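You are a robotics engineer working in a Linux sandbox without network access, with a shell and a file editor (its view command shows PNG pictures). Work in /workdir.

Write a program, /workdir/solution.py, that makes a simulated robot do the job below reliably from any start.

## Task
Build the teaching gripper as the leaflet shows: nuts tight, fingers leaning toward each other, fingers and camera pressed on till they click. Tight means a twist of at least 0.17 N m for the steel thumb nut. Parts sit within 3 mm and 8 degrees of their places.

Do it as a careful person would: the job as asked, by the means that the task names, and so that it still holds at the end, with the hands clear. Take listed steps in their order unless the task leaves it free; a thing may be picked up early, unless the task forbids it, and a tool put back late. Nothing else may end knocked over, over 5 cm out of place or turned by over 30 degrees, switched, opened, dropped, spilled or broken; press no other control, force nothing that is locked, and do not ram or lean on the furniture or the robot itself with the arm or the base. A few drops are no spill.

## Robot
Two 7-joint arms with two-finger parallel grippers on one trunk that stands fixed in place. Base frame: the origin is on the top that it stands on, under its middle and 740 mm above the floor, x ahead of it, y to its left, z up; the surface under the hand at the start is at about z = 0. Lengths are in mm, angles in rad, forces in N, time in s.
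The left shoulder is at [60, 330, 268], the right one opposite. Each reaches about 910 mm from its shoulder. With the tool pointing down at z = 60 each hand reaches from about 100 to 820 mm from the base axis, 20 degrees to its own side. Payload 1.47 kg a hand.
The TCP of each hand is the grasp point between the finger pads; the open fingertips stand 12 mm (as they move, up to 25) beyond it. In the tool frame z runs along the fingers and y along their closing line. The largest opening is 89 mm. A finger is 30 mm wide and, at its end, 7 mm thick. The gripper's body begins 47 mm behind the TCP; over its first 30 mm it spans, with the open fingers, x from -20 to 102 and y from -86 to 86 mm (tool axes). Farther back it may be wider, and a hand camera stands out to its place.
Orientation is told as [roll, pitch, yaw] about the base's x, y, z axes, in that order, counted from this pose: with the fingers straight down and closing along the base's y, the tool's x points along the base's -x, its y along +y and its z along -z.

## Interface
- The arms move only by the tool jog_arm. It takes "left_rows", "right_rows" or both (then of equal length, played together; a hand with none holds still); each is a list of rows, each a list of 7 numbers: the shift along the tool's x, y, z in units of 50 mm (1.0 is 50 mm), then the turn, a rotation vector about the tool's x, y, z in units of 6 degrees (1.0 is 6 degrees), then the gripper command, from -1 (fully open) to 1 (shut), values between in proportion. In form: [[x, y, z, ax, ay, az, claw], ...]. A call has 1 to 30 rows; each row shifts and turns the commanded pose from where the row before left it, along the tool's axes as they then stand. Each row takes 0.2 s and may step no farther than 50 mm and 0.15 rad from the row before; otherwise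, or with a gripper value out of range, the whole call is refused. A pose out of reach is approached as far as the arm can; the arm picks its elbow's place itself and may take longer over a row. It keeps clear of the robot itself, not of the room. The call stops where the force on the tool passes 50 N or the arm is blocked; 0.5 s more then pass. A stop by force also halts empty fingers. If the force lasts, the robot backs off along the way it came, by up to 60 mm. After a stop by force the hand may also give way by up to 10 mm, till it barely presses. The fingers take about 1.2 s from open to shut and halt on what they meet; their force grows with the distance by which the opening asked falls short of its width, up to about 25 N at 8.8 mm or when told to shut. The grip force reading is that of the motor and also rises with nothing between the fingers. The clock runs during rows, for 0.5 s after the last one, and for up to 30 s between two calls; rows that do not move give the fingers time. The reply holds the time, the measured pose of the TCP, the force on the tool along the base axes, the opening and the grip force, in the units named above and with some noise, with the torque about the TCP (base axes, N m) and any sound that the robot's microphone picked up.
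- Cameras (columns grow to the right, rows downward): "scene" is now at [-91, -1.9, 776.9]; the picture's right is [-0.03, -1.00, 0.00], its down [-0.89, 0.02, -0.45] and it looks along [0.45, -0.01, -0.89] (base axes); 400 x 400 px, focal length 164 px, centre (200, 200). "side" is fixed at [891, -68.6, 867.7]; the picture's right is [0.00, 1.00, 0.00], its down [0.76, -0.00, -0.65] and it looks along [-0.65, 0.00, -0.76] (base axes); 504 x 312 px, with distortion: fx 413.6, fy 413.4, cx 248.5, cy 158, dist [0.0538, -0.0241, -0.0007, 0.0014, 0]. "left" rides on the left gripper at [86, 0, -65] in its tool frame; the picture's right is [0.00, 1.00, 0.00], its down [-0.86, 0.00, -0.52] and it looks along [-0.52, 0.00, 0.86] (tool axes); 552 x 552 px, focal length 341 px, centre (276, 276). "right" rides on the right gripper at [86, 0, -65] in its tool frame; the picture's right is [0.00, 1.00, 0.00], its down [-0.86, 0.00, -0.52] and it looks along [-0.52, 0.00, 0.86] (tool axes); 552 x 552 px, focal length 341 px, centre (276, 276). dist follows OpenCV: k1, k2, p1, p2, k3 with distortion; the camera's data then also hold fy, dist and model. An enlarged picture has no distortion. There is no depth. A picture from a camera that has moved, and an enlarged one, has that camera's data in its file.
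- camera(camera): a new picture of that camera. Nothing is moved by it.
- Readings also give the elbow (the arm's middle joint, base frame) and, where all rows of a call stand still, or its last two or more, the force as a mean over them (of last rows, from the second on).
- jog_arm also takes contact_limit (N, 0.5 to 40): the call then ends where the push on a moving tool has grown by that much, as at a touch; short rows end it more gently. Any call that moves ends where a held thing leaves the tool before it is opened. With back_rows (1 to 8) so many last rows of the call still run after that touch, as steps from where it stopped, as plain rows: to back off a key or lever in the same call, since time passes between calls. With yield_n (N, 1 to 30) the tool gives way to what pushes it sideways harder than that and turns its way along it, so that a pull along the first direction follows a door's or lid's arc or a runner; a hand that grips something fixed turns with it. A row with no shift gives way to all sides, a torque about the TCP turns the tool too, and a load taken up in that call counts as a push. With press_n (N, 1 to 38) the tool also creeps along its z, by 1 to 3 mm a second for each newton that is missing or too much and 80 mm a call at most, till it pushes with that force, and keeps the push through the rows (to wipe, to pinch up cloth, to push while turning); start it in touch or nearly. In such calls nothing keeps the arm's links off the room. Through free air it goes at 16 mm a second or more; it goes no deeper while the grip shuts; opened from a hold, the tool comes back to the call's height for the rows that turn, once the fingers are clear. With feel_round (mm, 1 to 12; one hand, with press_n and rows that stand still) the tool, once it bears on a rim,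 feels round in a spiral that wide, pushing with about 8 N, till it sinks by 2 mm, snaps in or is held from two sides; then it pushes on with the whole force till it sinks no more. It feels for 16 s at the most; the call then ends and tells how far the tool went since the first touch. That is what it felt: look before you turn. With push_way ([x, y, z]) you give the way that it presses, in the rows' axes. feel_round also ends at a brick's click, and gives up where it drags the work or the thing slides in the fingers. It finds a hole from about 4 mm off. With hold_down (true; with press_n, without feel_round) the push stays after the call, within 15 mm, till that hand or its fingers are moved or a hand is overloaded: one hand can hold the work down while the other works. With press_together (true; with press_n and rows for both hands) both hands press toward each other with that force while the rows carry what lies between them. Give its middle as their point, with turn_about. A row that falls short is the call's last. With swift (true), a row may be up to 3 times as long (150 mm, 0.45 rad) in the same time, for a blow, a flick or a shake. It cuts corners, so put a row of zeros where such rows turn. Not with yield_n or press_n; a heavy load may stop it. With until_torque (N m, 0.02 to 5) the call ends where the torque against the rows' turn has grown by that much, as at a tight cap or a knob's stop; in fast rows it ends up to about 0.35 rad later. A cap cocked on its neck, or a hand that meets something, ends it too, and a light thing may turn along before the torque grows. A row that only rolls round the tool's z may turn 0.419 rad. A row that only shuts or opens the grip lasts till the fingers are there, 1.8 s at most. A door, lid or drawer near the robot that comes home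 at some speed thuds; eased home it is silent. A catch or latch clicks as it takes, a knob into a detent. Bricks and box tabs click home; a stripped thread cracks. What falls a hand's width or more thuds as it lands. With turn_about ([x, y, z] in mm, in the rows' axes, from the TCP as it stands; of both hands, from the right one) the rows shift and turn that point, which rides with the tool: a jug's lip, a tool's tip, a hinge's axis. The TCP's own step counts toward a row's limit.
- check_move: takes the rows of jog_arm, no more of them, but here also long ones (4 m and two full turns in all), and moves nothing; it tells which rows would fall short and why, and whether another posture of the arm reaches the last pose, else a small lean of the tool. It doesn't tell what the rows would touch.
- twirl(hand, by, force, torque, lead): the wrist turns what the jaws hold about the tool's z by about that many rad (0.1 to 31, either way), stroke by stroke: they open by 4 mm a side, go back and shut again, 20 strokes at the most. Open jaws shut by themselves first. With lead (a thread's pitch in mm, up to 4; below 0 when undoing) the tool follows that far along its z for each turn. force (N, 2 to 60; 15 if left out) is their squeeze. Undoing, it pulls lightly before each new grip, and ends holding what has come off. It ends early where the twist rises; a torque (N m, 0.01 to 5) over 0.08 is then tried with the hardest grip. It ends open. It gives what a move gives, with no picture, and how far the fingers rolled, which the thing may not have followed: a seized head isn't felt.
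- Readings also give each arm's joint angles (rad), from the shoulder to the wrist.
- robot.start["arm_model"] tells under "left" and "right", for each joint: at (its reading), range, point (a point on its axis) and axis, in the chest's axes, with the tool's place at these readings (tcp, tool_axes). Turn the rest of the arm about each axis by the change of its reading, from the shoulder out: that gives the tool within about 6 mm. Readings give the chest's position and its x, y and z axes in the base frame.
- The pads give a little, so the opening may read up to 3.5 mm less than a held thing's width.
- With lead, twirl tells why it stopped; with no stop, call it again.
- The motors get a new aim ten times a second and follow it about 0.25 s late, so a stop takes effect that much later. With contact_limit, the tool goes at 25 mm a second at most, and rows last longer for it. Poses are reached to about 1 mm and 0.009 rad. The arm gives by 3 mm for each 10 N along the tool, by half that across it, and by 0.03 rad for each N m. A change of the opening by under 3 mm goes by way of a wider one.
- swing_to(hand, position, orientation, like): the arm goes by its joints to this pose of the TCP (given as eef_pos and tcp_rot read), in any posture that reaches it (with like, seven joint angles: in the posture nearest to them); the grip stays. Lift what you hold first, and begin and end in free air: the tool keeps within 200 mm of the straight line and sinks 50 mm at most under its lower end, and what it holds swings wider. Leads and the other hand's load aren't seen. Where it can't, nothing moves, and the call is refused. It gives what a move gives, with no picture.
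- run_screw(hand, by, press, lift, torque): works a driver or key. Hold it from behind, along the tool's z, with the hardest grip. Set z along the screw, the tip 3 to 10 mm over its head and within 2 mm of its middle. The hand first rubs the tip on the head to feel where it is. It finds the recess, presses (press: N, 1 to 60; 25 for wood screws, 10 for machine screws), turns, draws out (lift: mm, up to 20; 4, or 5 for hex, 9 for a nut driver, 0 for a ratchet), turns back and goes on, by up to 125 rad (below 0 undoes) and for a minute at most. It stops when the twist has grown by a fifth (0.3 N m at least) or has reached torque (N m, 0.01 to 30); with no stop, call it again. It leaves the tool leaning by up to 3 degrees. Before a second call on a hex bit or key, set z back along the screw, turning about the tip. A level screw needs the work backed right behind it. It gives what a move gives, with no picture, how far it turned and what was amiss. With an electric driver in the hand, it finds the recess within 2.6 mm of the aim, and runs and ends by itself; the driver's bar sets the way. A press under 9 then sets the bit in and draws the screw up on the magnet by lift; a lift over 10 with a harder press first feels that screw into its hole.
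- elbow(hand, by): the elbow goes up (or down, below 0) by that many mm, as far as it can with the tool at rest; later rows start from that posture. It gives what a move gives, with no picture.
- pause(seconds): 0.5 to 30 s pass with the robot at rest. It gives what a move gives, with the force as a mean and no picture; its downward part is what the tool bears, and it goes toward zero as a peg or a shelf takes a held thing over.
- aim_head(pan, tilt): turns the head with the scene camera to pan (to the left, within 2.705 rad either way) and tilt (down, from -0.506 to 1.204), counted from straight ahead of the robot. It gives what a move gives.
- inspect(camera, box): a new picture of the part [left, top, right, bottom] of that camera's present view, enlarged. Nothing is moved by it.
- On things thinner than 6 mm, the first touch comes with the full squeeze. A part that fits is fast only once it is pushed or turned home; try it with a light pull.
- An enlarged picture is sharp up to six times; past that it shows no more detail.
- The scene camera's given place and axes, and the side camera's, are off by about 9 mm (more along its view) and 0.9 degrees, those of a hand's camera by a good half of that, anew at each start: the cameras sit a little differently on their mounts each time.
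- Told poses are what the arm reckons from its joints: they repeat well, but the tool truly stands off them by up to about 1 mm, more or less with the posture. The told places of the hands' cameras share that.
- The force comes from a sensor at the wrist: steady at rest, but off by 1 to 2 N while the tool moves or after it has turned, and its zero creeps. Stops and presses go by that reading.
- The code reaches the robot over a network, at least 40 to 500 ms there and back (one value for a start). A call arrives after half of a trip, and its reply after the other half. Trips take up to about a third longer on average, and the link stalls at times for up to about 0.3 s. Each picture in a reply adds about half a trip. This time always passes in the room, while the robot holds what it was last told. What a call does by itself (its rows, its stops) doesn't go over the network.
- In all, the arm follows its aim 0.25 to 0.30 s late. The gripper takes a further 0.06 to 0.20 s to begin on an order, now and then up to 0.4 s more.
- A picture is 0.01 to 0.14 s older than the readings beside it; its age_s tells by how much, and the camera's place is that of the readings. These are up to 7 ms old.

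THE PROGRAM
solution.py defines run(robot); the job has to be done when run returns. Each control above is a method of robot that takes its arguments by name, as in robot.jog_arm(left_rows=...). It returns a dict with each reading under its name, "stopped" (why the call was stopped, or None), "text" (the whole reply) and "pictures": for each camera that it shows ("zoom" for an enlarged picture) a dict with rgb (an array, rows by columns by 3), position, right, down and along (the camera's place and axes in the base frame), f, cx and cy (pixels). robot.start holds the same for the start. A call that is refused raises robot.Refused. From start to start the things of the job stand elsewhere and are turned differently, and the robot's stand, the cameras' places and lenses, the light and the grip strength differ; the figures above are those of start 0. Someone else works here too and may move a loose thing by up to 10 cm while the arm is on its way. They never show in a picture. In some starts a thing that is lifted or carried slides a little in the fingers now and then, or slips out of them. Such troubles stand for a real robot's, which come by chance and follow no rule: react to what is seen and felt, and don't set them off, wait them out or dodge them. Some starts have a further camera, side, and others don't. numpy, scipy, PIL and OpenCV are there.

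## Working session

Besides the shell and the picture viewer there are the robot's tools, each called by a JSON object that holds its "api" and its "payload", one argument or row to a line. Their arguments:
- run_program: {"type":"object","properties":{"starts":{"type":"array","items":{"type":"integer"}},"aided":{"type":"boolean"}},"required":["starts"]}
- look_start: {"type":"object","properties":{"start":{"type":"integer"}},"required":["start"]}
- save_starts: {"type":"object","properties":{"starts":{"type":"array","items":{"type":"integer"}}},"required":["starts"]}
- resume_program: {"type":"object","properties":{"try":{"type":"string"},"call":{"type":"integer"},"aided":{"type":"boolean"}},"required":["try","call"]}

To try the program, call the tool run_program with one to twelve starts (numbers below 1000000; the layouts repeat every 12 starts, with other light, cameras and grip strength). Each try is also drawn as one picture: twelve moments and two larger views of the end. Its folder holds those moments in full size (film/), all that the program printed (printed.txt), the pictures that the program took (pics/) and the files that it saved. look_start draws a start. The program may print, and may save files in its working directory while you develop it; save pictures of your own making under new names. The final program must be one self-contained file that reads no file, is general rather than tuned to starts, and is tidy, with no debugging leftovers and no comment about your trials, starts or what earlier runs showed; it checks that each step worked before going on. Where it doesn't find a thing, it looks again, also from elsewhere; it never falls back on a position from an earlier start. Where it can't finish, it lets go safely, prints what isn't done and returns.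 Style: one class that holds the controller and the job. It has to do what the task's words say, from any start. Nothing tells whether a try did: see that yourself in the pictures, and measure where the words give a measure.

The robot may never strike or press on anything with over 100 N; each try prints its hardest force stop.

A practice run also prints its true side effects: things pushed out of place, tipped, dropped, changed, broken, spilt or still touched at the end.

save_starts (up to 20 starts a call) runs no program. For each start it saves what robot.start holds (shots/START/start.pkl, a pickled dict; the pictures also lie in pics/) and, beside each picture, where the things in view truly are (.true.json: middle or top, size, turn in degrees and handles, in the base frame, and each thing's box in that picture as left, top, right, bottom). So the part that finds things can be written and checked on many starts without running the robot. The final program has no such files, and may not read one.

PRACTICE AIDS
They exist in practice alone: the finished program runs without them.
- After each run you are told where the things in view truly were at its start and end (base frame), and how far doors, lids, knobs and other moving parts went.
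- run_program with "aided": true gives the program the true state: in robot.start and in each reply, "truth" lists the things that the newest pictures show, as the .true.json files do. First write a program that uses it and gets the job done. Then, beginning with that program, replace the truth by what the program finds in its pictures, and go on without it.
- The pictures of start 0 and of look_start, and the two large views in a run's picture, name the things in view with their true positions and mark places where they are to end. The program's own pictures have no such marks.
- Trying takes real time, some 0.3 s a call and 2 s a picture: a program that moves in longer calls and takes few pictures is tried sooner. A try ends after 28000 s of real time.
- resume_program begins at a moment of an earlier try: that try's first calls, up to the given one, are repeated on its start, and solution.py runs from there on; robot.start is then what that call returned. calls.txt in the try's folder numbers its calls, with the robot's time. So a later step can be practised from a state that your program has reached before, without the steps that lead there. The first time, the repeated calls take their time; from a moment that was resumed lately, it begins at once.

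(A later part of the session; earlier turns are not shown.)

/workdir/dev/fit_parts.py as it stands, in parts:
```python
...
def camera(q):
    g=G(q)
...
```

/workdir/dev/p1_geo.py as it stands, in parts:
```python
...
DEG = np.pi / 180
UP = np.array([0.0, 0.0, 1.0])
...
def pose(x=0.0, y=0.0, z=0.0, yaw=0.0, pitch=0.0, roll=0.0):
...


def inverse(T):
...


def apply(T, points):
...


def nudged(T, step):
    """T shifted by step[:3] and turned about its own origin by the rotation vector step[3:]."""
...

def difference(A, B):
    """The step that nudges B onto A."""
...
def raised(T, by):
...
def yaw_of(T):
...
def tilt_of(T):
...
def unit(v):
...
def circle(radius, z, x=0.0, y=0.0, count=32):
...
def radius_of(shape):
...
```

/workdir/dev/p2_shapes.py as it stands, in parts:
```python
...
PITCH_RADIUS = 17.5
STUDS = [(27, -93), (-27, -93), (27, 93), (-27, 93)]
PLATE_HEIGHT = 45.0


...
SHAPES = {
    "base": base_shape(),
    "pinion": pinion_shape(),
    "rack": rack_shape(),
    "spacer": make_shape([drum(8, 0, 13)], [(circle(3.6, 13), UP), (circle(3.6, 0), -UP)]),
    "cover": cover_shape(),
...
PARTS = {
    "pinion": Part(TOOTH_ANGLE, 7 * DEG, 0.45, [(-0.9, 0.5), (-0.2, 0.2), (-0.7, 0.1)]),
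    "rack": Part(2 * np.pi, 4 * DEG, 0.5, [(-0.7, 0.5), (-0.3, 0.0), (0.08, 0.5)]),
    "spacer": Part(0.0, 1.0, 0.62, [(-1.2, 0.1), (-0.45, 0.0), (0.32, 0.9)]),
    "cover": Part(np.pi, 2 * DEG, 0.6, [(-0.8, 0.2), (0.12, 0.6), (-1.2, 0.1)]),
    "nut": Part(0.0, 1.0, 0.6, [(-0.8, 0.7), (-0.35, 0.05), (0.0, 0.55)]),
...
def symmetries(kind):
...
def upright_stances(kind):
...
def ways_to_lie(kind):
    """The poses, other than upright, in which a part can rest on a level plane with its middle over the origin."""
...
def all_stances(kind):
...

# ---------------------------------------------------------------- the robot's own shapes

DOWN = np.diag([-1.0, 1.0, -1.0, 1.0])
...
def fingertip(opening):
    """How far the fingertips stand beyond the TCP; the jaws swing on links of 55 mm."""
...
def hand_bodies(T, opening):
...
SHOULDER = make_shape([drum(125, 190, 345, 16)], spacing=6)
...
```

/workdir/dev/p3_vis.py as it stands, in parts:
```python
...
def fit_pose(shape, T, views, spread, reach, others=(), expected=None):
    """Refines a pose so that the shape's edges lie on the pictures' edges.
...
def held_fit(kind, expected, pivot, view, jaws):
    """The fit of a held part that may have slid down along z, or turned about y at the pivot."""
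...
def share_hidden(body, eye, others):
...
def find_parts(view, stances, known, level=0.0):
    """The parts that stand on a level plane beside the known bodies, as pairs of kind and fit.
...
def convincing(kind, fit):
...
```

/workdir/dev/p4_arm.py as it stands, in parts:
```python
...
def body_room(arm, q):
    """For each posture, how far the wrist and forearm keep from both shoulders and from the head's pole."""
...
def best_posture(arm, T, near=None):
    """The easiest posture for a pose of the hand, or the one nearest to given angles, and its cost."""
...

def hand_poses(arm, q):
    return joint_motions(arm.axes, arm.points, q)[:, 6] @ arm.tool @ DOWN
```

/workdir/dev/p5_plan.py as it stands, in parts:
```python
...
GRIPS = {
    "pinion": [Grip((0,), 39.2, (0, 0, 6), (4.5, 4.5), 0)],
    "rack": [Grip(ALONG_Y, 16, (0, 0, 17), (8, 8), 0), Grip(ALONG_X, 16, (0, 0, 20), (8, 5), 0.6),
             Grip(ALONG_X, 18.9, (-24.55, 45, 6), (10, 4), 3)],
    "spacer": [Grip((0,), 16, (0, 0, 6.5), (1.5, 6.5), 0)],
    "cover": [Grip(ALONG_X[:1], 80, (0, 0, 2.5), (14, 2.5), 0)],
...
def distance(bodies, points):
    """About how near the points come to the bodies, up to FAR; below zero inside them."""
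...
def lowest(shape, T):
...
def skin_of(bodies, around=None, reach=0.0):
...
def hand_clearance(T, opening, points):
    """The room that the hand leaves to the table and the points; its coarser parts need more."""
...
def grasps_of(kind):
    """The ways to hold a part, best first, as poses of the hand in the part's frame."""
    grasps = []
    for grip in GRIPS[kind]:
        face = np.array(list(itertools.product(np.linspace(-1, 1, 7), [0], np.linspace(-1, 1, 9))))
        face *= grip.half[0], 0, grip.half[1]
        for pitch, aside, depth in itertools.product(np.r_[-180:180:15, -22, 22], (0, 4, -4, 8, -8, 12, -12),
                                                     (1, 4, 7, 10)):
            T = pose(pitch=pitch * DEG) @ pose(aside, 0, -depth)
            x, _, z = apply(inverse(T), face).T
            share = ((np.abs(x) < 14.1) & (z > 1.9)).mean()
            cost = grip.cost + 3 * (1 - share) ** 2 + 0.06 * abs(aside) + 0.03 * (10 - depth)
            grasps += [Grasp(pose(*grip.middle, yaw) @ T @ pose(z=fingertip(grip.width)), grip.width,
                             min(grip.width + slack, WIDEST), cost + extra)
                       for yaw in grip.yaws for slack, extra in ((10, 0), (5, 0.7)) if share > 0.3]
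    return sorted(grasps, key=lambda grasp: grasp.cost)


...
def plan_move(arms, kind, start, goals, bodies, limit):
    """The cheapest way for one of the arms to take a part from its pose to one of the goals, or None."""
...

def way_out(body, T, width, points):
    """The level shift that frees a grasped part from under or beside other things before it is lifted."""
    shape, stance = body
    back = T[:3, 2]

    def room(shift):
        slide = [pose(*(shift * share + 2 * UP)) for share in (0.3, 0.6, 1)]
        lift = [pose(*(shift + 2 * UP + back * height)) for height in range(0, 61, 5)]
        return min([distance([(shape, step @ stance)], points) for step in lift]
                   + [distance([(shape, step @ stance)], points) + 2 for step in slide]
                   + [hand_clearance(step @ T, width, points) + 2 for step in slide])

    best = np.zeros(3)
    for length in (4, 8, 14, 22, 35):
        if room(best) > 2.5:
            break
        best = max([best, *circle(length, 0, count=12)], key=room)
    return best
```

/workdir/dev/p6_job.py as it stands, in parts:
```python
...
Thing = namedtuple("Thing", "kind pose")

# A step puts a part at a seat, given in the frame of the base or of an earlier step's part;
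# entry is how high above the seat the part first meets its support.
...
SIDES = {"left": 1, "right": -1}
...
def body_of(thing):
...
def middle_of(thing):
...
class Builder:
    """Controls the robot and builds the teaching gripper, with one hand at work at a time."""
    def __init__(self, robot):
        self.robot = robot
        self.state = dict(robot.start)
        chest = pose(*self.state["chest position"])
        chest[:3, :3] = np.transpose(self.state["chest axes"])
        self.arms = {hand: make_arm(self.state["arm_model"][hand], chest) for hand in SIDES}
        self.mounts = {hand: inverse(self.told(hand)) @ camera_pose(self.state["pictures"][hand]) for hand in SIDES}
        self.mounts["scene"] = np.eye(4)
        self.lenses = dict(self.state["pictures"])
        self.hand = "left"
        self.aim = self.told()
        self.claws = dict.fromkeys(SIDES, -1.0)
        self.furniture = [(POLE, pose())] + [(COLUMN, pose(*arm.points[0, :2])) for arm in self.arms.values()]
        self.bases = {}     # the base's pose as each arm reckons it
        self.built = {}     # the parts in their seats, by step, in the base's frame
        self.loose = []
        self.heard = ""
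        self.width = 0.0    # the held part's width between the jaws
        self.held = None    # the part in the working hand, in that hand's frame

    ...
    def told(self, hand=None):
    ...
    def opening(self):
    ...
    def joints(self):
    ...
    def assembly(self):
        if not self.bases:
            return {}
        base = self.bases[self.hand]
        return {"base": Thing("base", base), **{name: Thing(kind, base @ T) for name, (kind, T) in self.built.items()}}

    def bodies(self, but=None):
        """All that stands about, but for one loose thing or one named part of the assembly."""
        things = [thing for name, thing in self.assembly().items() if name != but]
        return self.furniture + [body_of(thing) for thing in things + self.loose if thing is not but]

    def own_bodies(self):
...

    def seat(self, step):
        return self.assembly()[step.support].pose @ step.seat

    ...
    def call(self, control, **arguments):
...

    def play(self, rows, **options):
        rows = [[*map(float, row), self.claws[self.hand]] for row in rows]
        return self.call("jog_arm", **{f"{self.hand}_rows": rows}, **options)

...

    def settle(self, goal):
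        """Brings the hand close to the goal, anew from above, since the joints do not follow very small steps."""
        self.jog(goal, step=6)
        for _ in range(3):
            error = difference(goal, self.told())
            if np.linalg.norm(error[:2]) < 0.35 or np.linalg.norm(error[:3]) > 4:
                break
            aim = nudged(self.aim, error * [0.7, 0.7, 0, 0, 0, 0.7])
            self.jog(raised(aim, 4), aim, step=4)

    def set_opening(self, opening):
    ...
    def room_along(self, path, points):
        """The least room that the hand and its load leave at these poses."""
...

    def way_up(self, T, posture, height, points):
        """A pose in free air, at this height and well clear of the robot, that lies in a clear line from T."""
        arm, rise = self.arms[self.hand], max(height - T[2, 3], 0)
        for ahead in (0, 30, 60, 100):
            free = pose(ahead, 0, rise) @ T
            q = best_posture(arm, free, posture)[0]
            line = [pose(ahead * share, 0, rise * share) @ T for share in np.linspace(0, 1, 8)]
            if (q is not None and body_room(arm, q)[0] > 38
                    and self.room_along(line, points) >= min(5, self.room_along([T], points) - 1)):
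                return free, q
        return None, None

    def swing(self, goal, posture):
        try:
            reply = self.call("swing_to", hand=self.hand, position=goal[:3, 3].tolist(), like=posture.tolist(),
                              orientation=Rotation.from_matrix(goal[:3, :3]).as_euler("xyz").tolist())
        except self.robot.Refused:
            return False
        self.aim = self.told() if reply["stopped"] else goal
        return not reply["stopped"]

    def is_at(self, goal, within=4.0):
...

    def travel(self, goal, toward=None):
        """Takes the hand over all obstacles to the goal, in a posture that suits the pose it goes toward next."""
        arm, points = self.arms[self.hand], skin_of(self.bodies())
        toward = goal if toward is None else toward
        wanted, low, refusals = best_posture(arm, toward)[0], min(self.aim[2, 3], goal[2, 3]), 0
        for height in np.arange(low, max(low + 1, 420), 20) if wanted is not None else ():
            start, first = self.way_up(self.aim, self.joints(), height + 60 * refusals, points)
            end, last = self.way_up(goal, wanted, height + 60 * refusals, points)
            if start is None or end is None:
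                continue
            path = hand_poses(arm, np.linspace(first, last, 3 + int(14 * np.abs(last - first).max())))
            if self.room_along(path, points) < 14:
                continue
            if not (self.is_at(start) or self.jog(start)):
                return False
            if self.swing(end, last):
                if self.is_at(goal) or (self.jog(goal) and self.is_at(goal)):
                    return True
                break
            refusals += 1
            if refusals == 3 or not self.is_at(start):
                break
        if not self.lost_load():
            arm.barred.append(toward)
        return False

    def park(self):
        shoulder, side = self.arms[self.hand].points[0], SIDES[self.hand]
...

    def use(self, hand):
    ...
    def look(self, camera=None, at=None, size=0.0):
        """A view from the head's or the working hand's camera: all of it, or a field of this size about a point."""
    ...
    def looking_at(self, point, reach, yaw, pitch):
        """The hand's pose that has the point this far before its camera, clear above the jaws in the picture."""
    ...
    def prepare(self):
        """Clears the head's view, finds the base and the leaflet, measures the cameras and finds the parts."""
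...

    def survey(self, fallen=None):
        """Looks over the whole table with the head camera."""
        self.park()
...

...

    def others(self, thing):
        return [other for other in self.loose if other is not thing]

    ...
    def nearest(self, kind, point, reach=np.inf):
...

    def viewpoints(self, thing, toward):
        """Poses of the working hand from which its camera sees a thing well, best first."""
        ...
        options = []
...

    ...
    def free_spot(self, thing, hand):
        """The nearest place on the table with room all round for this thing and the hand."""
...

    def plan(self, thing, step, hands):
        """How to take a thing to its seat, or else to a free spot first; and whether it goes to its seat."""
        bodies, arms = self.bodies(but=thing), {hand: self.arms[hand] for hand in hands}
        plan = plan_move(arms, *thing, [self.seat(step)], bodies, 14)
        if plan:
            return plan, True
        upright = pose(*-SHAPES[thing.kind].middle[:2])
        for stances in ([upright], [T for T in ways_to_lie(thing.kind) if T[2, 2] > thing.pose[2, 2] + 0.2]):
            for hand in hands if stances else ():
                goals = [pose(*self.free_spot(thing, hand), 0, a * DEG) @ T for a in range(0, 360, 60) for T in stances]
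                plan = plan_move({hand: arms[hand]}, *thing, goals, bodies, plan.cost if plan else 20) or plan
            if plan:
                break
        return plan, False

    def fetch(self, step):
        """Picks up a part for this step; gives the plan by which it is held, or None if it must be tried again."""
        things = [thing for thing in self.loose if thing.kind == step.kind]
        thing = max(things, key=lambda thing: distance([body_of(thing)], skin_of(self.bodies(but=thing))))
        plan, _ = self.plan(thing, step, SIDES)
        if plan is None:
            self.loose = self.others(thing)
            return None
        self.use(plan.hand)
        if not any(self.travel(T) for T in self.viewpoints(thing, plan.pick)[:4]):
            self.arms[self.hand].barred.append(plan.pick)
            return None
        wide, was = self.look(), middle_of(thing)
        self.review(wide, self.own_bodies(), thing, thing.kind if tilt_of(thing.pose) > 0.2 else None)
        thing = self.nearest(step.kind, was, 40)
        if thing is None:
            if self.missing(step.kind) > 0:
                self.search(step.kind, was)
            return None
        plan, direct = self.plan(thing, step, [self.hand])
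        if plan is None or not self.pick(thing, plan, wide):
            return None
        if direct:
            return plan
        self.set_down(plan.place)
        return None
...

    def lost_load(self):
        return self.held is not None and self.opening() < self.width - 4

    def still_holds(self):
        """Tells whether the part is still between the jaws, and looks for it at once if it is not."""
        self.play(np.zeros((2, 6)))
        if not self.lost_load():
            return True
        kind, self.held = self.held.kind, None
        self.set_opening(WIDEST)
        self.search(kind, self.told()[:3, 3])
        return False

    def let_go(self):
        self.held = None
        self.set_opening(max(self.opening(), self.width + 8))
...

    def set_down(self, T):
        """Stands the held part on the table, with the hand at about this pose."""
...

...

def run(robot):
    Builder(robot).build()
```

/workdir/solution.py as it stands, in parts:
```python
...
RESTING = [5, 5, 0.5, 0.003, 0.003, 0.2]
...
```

```bash
cd /workdir/dev; python - <<'E'
s=open('p6_job.py').read()
def between(a,b,new):
    global s
    i=s.index(a); j=s.index(b,i); s=s[:i]+new+s[j:]
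def sub(a,b):
    global s
    assert a in s,a; s=s.replace(a,b,1)
between('# A step puts a part','SIDES =','''# A step puts a part on a support, at a seat given in the base's frame. entry is how high above the seat
# the part first meets its support, and rest how high above the seat it stops when it is lowered.
# motion is the step that the seat takes for each mm that the racks slide outward.
Step = namedtuple("Step", "name kind support seat entry rest motion", defaults=[0.0, np.zeros(6)])
RACKS = [(1, pose(y=-50), -np.eye(6)[1]), (2, pose(y=50, yaw=np.pi), np.eye(6)[1])]
STEPS = [
    Step("pinion", "pinion", "base", pose(), 12.5, motion=np.eye(6)[5] / PITCH_RADIUS),
    *[Step(f"rack {n}", "rack", "base", T, 12, motion=way) for n, T, way in RACKS],
    *[Step(f"spacer {n}", "spacer", "base", pose(x, y), 30.3) for n, (x, y) in enumerate(STUDS, 1)],
    Step("cover", "cover", "base", pose(z=13), 27),
    *[Step(f"nut {n}", "nut", "base", pose(x, y, 18), 12.3, 6.3) for n, (x, y) in enumerate(STUDS, 1)],
    *[Step(f"finger {n}", "finger", f"rack {n}", T @ pose(z=26), 14.5, motion=way) for n, T, way in RACKS],
    *[Step(f"tip {n}", "tip", f"finger {n}", T @ pose(0, 13, 76), 18, motion=way) for n, T, way in RACKS],
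    Step("camera", "camera", "base", pose(72.1), 8),
]
CLICKING = ("finger", "camera")
''')
sub('''        self.built = {}     # the parts in their seats, by step, in the base's frame
        self.loose = []
''','''        self.built = {}     # the steps whose parts are in their seats, by name
        self.slide = 0.0    # how far the racks stand outward of their places
        self.loose = []
        self.fallen = set()     # the kinds of part that may no longer stand upright
''')
between('        base = self.bases[self.hand]\n        return {"base"','    def bodies','''        parts = {name: Thing(step.kind, self.seat(step)) for name, step in self.built.items()}
        return {"base": Thing("base", self.bases[self.hand]), **parts}

''')
between('    def seat(self','    # ------','''    def seat(self, step, slide=None):
        return self.bases[self.hand] @ nudged(step.seat, step.motion * (self.slide if slide is None else slide))

''')
between('    def play(self','    def settle','''    def play(self, rows, control="jog_arm", **options):
        rows = [[*map(float, row), self.claws[self.hand]] for row in rows]
        return self.call(control, **{f"{self.hand}_rows": rows}, **options)

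    def rows_through(self, goals, step=np.inf, turn=np.inf):
        rows, T = [], self.aim
        for goal in goals:
            move = difference(goal, T)
            count = int(max(np.linalg.norm(move[:3]) / step, np.linalg.norm(move[3:]) / turn)) + 1
            for _ in range(count):
                axes = (T @ DOWN)[:3, :3]
                rows.append(np.r_[move[:3] @ axes / 50, move[3:] @ axes / (6 * DEG)] / count)
                T = nudged(T, move / count)
        return rows

    def reaches(self, *goals):
        return f"{self.hand} hand would fall short" not in self.play(self.rows_through(goals), "check_move")

    def jog(self, *goals, step=20.0, **options):
        """Moves the hand in straight lines through the goals; tells whether nothing stopped it."""
        rows = self.rows_through([*goals, goals[-1]], step, 0.145)
        for first in range(0, len(rows), 30):
            if self.play(rows[first:first + 30], **options)["stopped"]:
                self.aim = self.told()
                return False
        self.aim = goals[-1]
        return True

''')
between('    def way_up','    def swing','''    def way_up(self, T, posture, height, margin, points):
        """A pose in a clear line from T, at this height and this far from the robot, and its posture."""
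        arm, rise = self.arms[self.hand], max(height - T[2, 3], 0)
        for ahead in (0, 30, 60, 100):
            free = pose(ahead, 0, rise) @ T
            q = best_posture(arm, free, posture)[0]
            line = [pose(ahead * share, 0, rise * share) @ T for share in np.linspace(0, 1, 8)]
            if (q is not None and body_room(arm, q)[0] > margin
                    and self.room_along(line, points) >= min(5, self.room_along([T], points) - 1)):
                return free, q
        return None, None

    def route(self, goal, posture, floor, margin):
        """The lowest clear way, straight in the joints, from above the hand to above the goal; or None."""
        arm, points = self.arms[self.hand], skin_of(self.bodies())
        floor = max(floor, min(self.aim[2, 3], goal[2, 3]))
        for height in np.arange(floor, max(floor + 1, 420), 20):
            start, first = self.way_up(self.aim, self.joints(), height, margin, points)
            end, last = self.way_up(goal, posture, height, margin, points)
            if start is not None and end is not None:
                path = hand_poses(arm, np.linspace(first, last, min(3 + int(14 * np.abs(last - first).max()), 27)))
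                if self.room_along(path, points) > 14:
                    return path
        return None

''')
between('    def travel','    def park','''    def travel(self, goal, toward=None):
        """Takes the hand over all obstacles to the goal, in a posture that suits the pose it goes toward next."""
        arm, toward = self.arms[self.hand], goal if toward is None else toward
        posture, self.aim = best_posture(arm, toward)[0], self.told()
        far = np.linalg.norm(goal[:2, 3] - self.aim[:2, 3]) > 70
        for floor, margin, by_swing in ((125 * far, 15, False), (200, 45, False), (340, 45, True)):
            path = None if posture is None else self.route(goal, posture, floor, margin)
            if path is not None and by_swing:
                swung = self.reaches(path[0]) and self.jog(path[0]) and self.swing(path[-1], posture)
                path = path[-1:] if swung else None
            if path is not None and self.reaches(*path, goal, toward):
                self.jog(path[0], *path, path[-1], goal, step=35)
                self.aim = self.told()
                if self.is_at(goal, 8):
                    return True
                break
        if not self.lost_load():
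            arm.barred.append(toward)
        return False

''')
between('    def survey','    def others','''    def survey(self):
        """Looks over the whole table with the head camera."""
        self.park()
        for x, y in itertools.product((190, 430), (260, 0, -260)):
            self.review(self.look("scene", np.array([x, y, 0]), 380), [])

    def review(self, view, jaws, doubted=None):
        """Brings the loose things up to date with a view: moves, drops and adds them.

        A doubted thing has to be found afresh.
        """
        fixed = self.furniture + [body_of(thing) for thing in self.assembly().values()] + jaws
        shoulders = [(SHOULDER, pose(*arm.points[0, :2])) for arm in self.arms.values()]
        kept, eye = [], view.camera[:3, 3]
        for thing in self.others(doubted):
            fit = fit_pose(*body_of(thing), [view], RESTING, 3, self.bodies(but=thing) + jaws)
            plain = (fit.seen > 0.7 and unit(eye - middle_of(thing))[2] > STEEP
                     and share_hidden(body_of(thing), eye, shoulders) < 0.1)
            if not plain:
                kept.append(thing)
            elif convincing(thing.kind, fit):
                kept.append(Thing(thing.kind, fit.pose))
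        self.loose = kept
        stances = {kind: all_stances(kind) if kind in self.fallen and self.missing(kind) > 0 else upright_stances(kind)
                   for kind in {step.kind for step in STEPS if step.name not in self.built}}
        for kind, fit in find_parts(view, stances, fixed + list(map(body_of, kept))):
            points = apply(fit.pose, SHAPES[kind].skin)
            self.loose = [thing for thing in self.loose if distance([body_of(thing)], points) > -3]
            self.loose.append(Thing(kind, fit.pose))

''')
between('    def viewpoints','    # ------','''    def face(self, thing, reach, toward=None, unlike=()):
        """Takes the hand's camera to where it sees a thing well, from another side than the given views."""
        arm, bodies, middle = self.arms[self.hand], self.bodies(but=thing), middle_of(thing)
        points = skin_of(bodies, middle, 300)
        wanted, yaw = (self.joints(), 0) if toward is None else (best_posture(arm, toward)[0], yaw_of(toward))
        poses = [self.looking_at(middle, reach, yaw + turn * DEG, pitch * DEG)
                 for turn in range(0, 360, 30) for pitch in (-35, -20, -8, 5, 20)]
        options = []
        for T in poses + [toward @ pose(z=z) for z in (130, 80) if toward is not None]:
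            eye, (q, cost) = apply(T, self.mounts[self.hand][:3, 3]), best_posture(arm, T)
            if q is not None and hand_clearance(T, self.opening(), points) > 15:
                alike = max((unit(view.camera[:3, 3] - middle) @ unit(eye - middle) for view in unlike), default=0)
                cost += 15 * share_hidden(body_of(thing), eye, bodies) + 8 * max(alike, 0.4) ** 2
                options.append((cost + 0.5 * np.abs(q - wanted).max() + 1.2 * tilt_of(T), T))
        return any(self.travel(T) for _, T in sorted(options, key=lambda option: option[0])[:8:2])

    def look_about(self, kind, point):
        """Looks round a point from two sides for one more part of this kind, however it lies there."""
        missing, views = self.missing(kind), []
        while len(views) < 2 and self.face(Thing("spacer", pose(*point)), 290, unlike=views):
            views.append(self.look())
            self.review(views[-1], self.own_bodies())
            if self.missing(kind) < missing:
                return True
        return False

    def search(self, kind, near=None):
        """Looks for a missing part where it was last, from the head, and then at one place after another."""
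        missing = self.missing(kind)
        if near is not None and self.look_about(kind, near):
            return True
        self.survey()
        x, y = self.bases[self.hand][:2, 3]
        for hand, side in SIDES.items():
            for point in ((x + 40, y + 50 * side, 70), (190, 350 * side, 0), (210, 140 * side, 0),
                          (430, 270 * side, 0), (330, 490 * side, 0)):
                if self.missing(kind) < missing:
                    return True
                self.use(hand)
                self.look_about(kind, point)
        return self.missing(kind) < missing

''')
between('    def plan(self','    def lost_load','''    def plan(self, thing, step, hands):
        """How to take a thing to its seat, or first to a free spot; and whether it goes to its seat.

        At the free spot it is stood up, or tipped part of the way up, or only laid down so that it can be.
        """
        bodies, arms = self.bodies(but=thing), {hand: self.arms[hand] for hand in hands}
        plan = direct = plan_move(arms, *thing, [self.seat(step)], bodies, 14)
        limit, up = plan.cost if plan else 24, thing.pose[2, 2]
        detours = [(4.5, [pose(*-SHAPES[thing.kind].middle[:2])]),
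                   (8, [T for T in ways_to_lie(thing.kind) if T[2, 2] > up + 0.3]),
                   (8 - 3.5 * up, [T for T in ways_to_lie(thing.kind) if abs(T[2, 2] - up) <= 0.3])]
        for (extra, stances), (hand, arm) in itertools.product(detours, arms.items()):
            if stances and limit > extra + 2:
                spot = self.free_spot(thing, hand)
                goals = [T for stance in stances for T in handy_poses(arm, thing.kind, spot, stance, bodies)]
                detour = plan_move({hand: arm}, *thing, goals, bodies, limit - extra)
                if detour:
                    plan, limit = detour, detour.cost + extra
        return plan, plan is direct

    def fetch(self, step, attempt):
        """Picks up a part for this step; gives the plan by which it is held, or None if it must be tried again."""
        things = sorted((thing for thing in self.loose if thing.kind == step.kind), key=self.urgency, reverse=True)
        thing = things[attempt % len(things)]
        plan, _ = self.plan(thing, step, SIDES)
        self.use(plan.hand if plan else "left" if middle_of(thing)[1] > 0 else "right")
        if not self.face(thing, 200 + radius_of(SHAPES[thing.kind]), plan.pick if plan else None):
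            self.arms[self.hand].barred.extend([plan.pick] if plan else [])
            return None
        wide, was = self.look(), middle_of(thing)
        self.review(wide, self.own_bodies(), None if thing.kind in self.fallen else thing)
        thing = self.nearest(step.kind, was, 40)
        if thing is None:
            if self.missing(step.kind) > 0:
                self.search(step.kind, was)
            return None
        plan, direct = self.plan(thing, step, [self.hand])
        if plan is None or not self.pick(thing, plan, wide):
            return None
        if direct:
            return plan
        self.set_down(plan.place @ inverse(plan.pick) @ thing.pose)
        return None

    def urgency(self, thing):
        """What lies on the assembly is taken first, and then what has most room round it."""
        return lowest(*body_of(thing)) + distance([body_of(thing)], skin_of(self.bodies(but=thing)))

    def pick(self, thing, plan, wide):
        shape, bodies, grasp = SHAPES[thing.kind], self.bodies(but=thing), plan.grasp
        in_hand = inverse(plan.pick) @ thing.pose
        back = pose(z=max(55, apply(in_hand, shape.corners)[:, 2].max() + 45))
        if abs(self.opening() - grasp.opening) > 1:
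            self.set_opening(grasp.opening)
        if not self.travel(plan.pick @ back, plan.pick):
            return False
        close = self.look(at=middle_of(thing), size=2 * radius_of(shape) + 50)
        check = fit_pose(shape, thing.pose, [close], RESTING, 2, bodies + self.own_bodies())
        if check.seen > 0.4 and check.score < PARTS[thing.kind].score - 0.15:
            return False
        stance = fit_pose(shape, thing.pose, [close, wide], RESTING, 1, bodies + self.own_bodies()).pose
        if not PARTS[thing.kind].symmetry:
            stance = stance @ pose(yaw=yaw_of(inverse(stance) @ thing.pose))
        goal = stance @ inverse(in_hand)
        if self.jog(goal @ pose(z=back[2, 3] - 15)):
            self.jog(goal, step=5, contact_limit=8)
        if not self.is_at(goal, 3):
            self.arms[self.hand].barred.append(goal)
            self.jog(goal @ back)
            return False
        self.set_opening(0)
        x, _, z = (inverse(self.told()) @ stance - in_hand)[:3, 3]
        self.held, self.width = Thing(thing.kind, pose(x, 0, z) @ in_hand), grasp.width
        if self.lost_load() or self.opening() > grasp.width + 3:
            self.let_go()
            return False
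        self.loose = self.others(thing)
        if thing.kind == "cover" and abs(stance[2, 3] - 16) < 3 and tilt_of(stance) < 0.03:
            self.furniture.append((SHAPES["stand"], stance))
        shift, lift = way_out((shape, stance), goal, grasp.width, skin_of(bodies, stance[:3, 3], 130))
        free = pose(*(shift + 2 * UP)) @ goal
        if not shift.any() or self.jog(raised(goal, 2), free, step=5):
            self.jog(free, pose(*lift) @ free, step=12)
        return self.still_holds()

''')
between('    def still_holds','    def let_go','''    def still_holds(self):
        """Tells whether the part is still between the jaws, and looks for it at once if it is not."""
        self.play(np.zeros((2, 6)))
        if not self.lost_load():
            return True
        kind, (x, y, _) = self.held.kind, self.told()[:3, 3]
        self.let_go()
        self.fallen.add(kind)
        self.search(kind, (x, y, 0))
        return False

''')
between('    def set_down','def run(robot)','''    def set_down(self, stance):
        """Puts the held part on the table in about this pose."""
        goal = stance @ inverse(self.held.pose)
        arrived = self.travel(raised(goal, 40), goal)
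        if not self.still_holds():
            return
        self.measure_held()
        goal = stance @ inverse(self.held.pose)
        if arrived and self.fits_at(goal):
            self.jog(raised(goal, 15))
        height = lowest(SHAPES[self.held.kind], self.aim @ self.held.pose)
        self.jog(raised(self.aim, -height - 4), step=2, contact_limit=3)
        self.loose.append(Thing(self.held.kind, self.told() @ self.held.pose))
        self.fallen.add(self.held.kind)
        self.let_go()

    def fits_at(self, goal):
        return hand_clearance(goal, self.width, skin_of(self.bodies())) > -1 and self.reaches(goal)

    # ------------------------------------------------------------ fitting parts

    def measure_held(self):
        """Measures how the part sits in the jaws, in a frame that has their faces and the vertical as its plane."""
        (kind, expected), T = self.held, self.told()
        shape, level = SHAPES[kind], pose(pitch=np.arctan2(-T[2, 0], T[2, 2]))
        view = self.look(at=apply(T @ expected, shape.middle), size=2 * radius_of(shape) + 24)
        fit = held_fit(kind, level @ expected, apply(level, pinch_point(shape, expected, self.width)),
                       view._replace(camera=level @ self.mounts[self.hand]), hand_bodies(level, self.opening()))
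        self.held = Thing(kind, inverse(level) @ fit.pose)

    def sight(self, step, view=None, height=0.0):
        """The fit of a step's part in its seat. Of a part that moves with the racks, it tells how far they slid."""
        shape, others = SHAPES[step.kind], self.bodies(but=step.name) + self.own_bodies()
        view = view or self.look(at=apply(self.seat(step), shape.middle), size=2 * radius_of(shape) + 60)
        slides = range(-18, 19, 3) if step.motion[1] else (-2.6, 0, 2.6) if step.motion.any() else (0,)
        fit = max((fit_pose(shape, raised(self.seat(step, slide), height), [view], [1, 1.5, 0.5, 0.004, 0.004, 0.05],
                            1.5, others) for slide in slides), key=evidence)
        if fit.score < PARTS[step.kind].score - 0.1 or fit.count < 25:
            return None
        if step.motion.any():
            off = difference(inverse(self.bases[self.hand]) @ fit.pose, step.seat)
            self.slide = off @ step.motion / (step.motion @ step.motion)
        return fit

    def measure_seat(self, step):
        """The pose of the step's seat as the working hand sees it from where it stands."""
        on_base = step.support == "base"
        view = self.look(at=self.seat(step)[:3, 3], size=max(110, 3 * radius_of(SHAPES[step.kind])) if on_base else 80)
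        if step.motion.any() and self.built:
            self.sight(self.built.get(step.support) or list(self.built.values())[-1], view)
        support = self.assembly()[step.support]
        spread = [0.5, 0.5, 0.5, 0.002, 0.002, 0.002] if on_base else [0.8, 1, 0.4, 0.005, 0.005, 0.01]
        fit = fit_pose(*body_of(support), [view], spread, 1.5, self.bodies(but=step.support) + self.own_bodies())
        return fit.pose @ inverse(support.pose) @ self.seat(step) if fit.score > 0.3 else self.seat(step)

    def place(self, step, plan):
        """Brings the held part over its seat, lines it up by sight, fits it and sees that it stays there."""
        turn = min(symmetries(step.kind), key=lambda S: np.linalg.norm(
            difference(self.seat(step) @ S @ inverse(self.held.pose), plan.place)[3:]))
        above = raised(plan.place, step.entry + 22)
        for _ in range(3 * self.travel(above, plan.place)):
            if not self.still_holds():
                return False
            seat = self.measure_seat(step)
            self.measure_held()
            goal = seat @ turn @ inverse(self.held.pose)
            if not self.fits_at(raised(goal, step.rest)):
                break
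            self.settle(raised(goal, step.entry + 3))
            if self.insert(step, goal):
                self.release(step, goal)
                return self.confirm(step, step.rest)
            self.jog(raised(self.aim, above[2, 3] - self.aim[2, 3]), step=5)
        if self.still_holds():
            spot = self.free_spot(Thing(step.kind, self.seat(step)), self.hand)
            self.set_down(pose(*spot, 0, yaw_of(self.seat(step) @ turn)) @ pose(*-SHAPES[step.kind].middle[:2]))
        return False

    def insert(self, step, goal):
        """Lowers the held part into its seat, feeling round where it bears on a rim; tells whether it is home."""
        def home():
            return self.told()[2, 3] - goal[2, 3] < step.rest + 2.2

        self.heard = ""
        self.jog(raised(self.aim, -step.entry - 7), step=2, contact_limit=5)
        for _ in range(2):
            if home() or self.lost_load():
                break
            down = -UP @ (self.aim @ DOWN)[:3, :3]
            self.play(np.zeros((5, 6)), press_n=10, feel_round=3, push_way=down.tolist())
            self.aim = self.told()
        if step.kind not in CLICKING:
            return home() and not self.lost_load()
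        for force in (10, 18, 28):
            if "snap" not in self.heard and not self.lost_load():
                self.jog(raised(self.aim, -force / 2), step=1, contact_limit=force)
        return "snap" in self.heard

    def release(self, step, goal):
        """Lets go of a seated part, after sliding it back to its place if it moves with the racks."""
        way = self.bases[self.hand][:3, :3] @ step.motion[:3]
        off = self.slide + (self.told() - goal)[:3, 3] @ way
        if way.any() and abs(off) > 0.9:
            self.jog(pose(*(0.3 * UP - off * way)) @ self.aim, step=2, contact_limit=12)
        self.let_go()

    def confirm(self, step, height):
        """Checks by sight, from several sides if need be, that a step's part stands this high above its seat."""
        thing, views = Thing(step.kind, raised(self.seat(step), height)), []
        self.built.pop(step.name, None)
        while len(views) < 3 and (not views or self.face(thing, 200, unlike=views)):
            views.append(self.look(at=middle_of(thing), size=2 * radius_of(SHAPES[step.kind]) + 60))
            if self.sight(step, views[-1], height):
                self.built[step.name] = step
                return True
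        self.fallen.add(step.kind)
        self.search(step.kind, middle_of(thing))
        return False

    def reach_round(self, T, opening):
        """Lowers the open jaws round a built part, to this pose."""
        self.set_opening(opening)
        if self.travel(raised(T, 45), T):
            self.settle(raised(T, 25))
            self.jog(raised(self.aim, -25), step=4, contact_limit=6)
        return self.is_at(T, 3)

    def tighten(self, step):
        """Screws down the nut that stands on its stud; tells whether it is down and took the torque."""
        arm, width, height = self.arms[self.hand], GRIPS["nut"][0].width, step.rest
        for torque in (0.25, 0.22, 0.2):
            middle = apply(self.seat(step), [0, 0, height + 5 + fingertip(width)])
            grip = min((pose(*middle, yaw * DEG) for yaw in range(0, 360, 30)), key=lambda T: twirling_cost(arm, T))
            stopped, rolled = not self.reach_round(grip, width + 11), 0.0
            for _ in range(4):
                if not stopped:
                    reply = self.call("twirl", hand=self.hand, by=31, torque=torque, lead=THREAD_LEAD)
                    stopped, rolled = reply["stopped"], rolled + reply.get("fingers rolled", 0.0)
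            self.aim = self.told()
            self.let_go()
            if "torque asked for" in str(stopped):
                return self.confirm(step, 0)
            arm.barred.append(grip)
            height = max(height - THREAD_LEAD * rolled / (2 * np.pi), 0)
        return False

    def centre_fingers(self):
        """Checks that both fingers stand at their places, and moves them there by closing the jaws on a tip."""
        off = []
        for step in [step for step in STEPS if step.kind == "tip"] * 3:
            grips = [self.seat(step, 0) @ pose(z=10 + fingertip(17), yaw=yaw) for yaw in (0, np.pi)]
            grip = min(grips, key=lambda T: best_posture(self.arms[self.hand], T)[1]
                       - hand_clearance(T, 40, skin_of(self.furniture)))
            seen = self.travel(raised(grip, 70), grip) and self.sight(step)
            off.append(abs(self.slide) if seen else np.inf)
            if len(off) > 1 and max(off[-2:]) < 1.3:
                break
            if seen and off[-1] >= 1.3 and len(off) < 5:
                if self.reach_round(grip, 27 + 2 * off[-1]):
                    self.set_opening(15)
                self.width = 17
                self.let_go()
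        return max(off[-2:]) < 2.5

    def do_step(self, step):
        for arm in self.arms.values():
            arm.barred.clear()
        for attempt in range(14):
            if not any(thing.kind == step.kind for thing in self.loose) and not self.search(step.kind):
                if step.kind in self.fallen:
                    break
                self.fallen.add(step.kind)
                continue
            plan = self.fetch(step, attempt // 4)
            if plan and self.place(step, plan):
                return step.kind != "nut" or self.tighten(step)
        return False

    def build(self):
        """Does the steps in their order, as far as they succeed; gives the names of what is not done."""
        steps = list(STEPS)
        if self.prepare():
            while steps and self.do_step(steps[0]):
                steps.pop(0)
        undone = [step.name for step in steps] or ([] if self.centre_fingers() else ["centring the fingers"])
        self.park()
        return undone


''')
sub('    Builder(robot).build()\n','''    undone = Builder(robot).build()
    print("Not done: " + ", ".join(undone) if undone else "The gripper is built.")
''')
open('p6_job.py','w').write(s)

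s=open('p2_shapes.py').read()
sub('PLATE_HEIGHT = 45.0','PLATE_HEIGHT = 45.0\nTHREAD_LEAD = 1.0')
open('p2_shapes.py','w').write(s)

s=open('p4_arm.py').read()
sub('def hand_poses','''def twirling_cost(arm, T):
    """How badly a pose suits strokes of the last joint."""
    q, cost = best_posture(arm, T)
    return cost if q is None else cost + (q[6] - 0.4) ** 2


def hand_poses''')
open('p4_arm.py','w').write(s)

s=open('p5_plan.py').read()
sub('(1, 4, 7, 10)):','(1, 2.4, 4, 7, 10)):')
i=s.index('def way_out')
s=s[:i]+'''def handy_poses(arm, kind, spot, stance, bodies):
    """The poses in which to put a part down at a spot: if it lies, with its top where the hand can lean."""
    poses = [pose(*spot, 0, a * DEG) @ stance for a in range(0, 360, 45)]
    if stance[2, 2] > 0.99:
        return poses[:1 + int(PARTS[kind].symmetry / (46 * DEG))]
    points = skin_of(bodies)

    def leaning_cost(T):
        lean = pose(*spot, 25, np.arctan2(-T[1, 2], -T[0, 2]), -45 * DEG)
        return best_posture(arm, lean)[1] + 0.2 * max(15 - hand_clearance(lean, 35, points), 0)

    return sorted(poses, key=leaning_cost)[:2]


def pinch_point(shape, T, width):
    """The middle of the patch where the pads touch a part that has this pose in the hand."""
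    points = apply(T, shape.skin)
    between = points[(np.abs(points[:, 0]) < 15) & (np.abs(points[:, 2] + fingertip(width) - 18) < 20)]
    return between[np.abs(between[:, 1]) > np.abs(between[:, 1]).max() - 1].mean(0) if len(between) else points.mean(0)


def way_out(body, T, width, points):
    """The level shift that frees a grasped part from under or beside other things, and the lift that follows it."""
    shape, stance = body
    lift = 60 * (T[:3, 2] if lowest(*body) < 25 and tilt_of(T) < 35 * DEG else UP)

    def room(shift):
        slide = [pose(*(shift * share + 2 * UP)) for share in (0.3, 0.6, 1)]
        rise = [pose(*(shift + 2 * UP + lift * share)) for share in np.linspace(0, 1, 13)]
        return min([distance([(shape, step @ stance)], points) for step in rise]
                   + [distance([(shape, step @ stance)], points) + 2 for step in slide]
                   + [hand_clearance(step @ T, width, points) + 2 for step in slide + rise[::3]])

    best = np.zeros(3)
    for length in (4, 8, 14, 22, 35) if lowest(*body) < 25 else ():
        if room(best) > 2.5:
            break
        best = max([best, *circle(length, 0, count=12)], key=room)
    return best, lift


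'''
open('p5_plan.py','w').write(s)
E
grep -h "twirl" ../runs/011_start12/log.txt | head -2; grep -h -o "NEWKEYS.*fingers rolled[^,]*" ../runs/00*/*.txt | head -1 | cut -c1-400
```

```text
        #245 twirl by=31 torque=0.3 lead=1.0 t593 [357.5, -92.6, 95.5] [ 0.2 -0.4 64.7] F[0.09, -0.17, -0.32] M[0.01, 0.01, 0.01] op 36.7 gf 0.0 fingers rolled: 17.453 | strokes: 7
        #246 twirl by=31 torque=0.3 lead=1.0 t655 [357.2, -93.1, 93.4] [-0.6 -0.7 64.7] F[0.23, -0.09, -0.33] M[0.02, 0.03, 0.01] op 35.9 gf 0.0 fingers rolled: 15.708 | strokes: 6
NEWKEYS {'strokes': 7, 'fingers rolled': 18.5}
```

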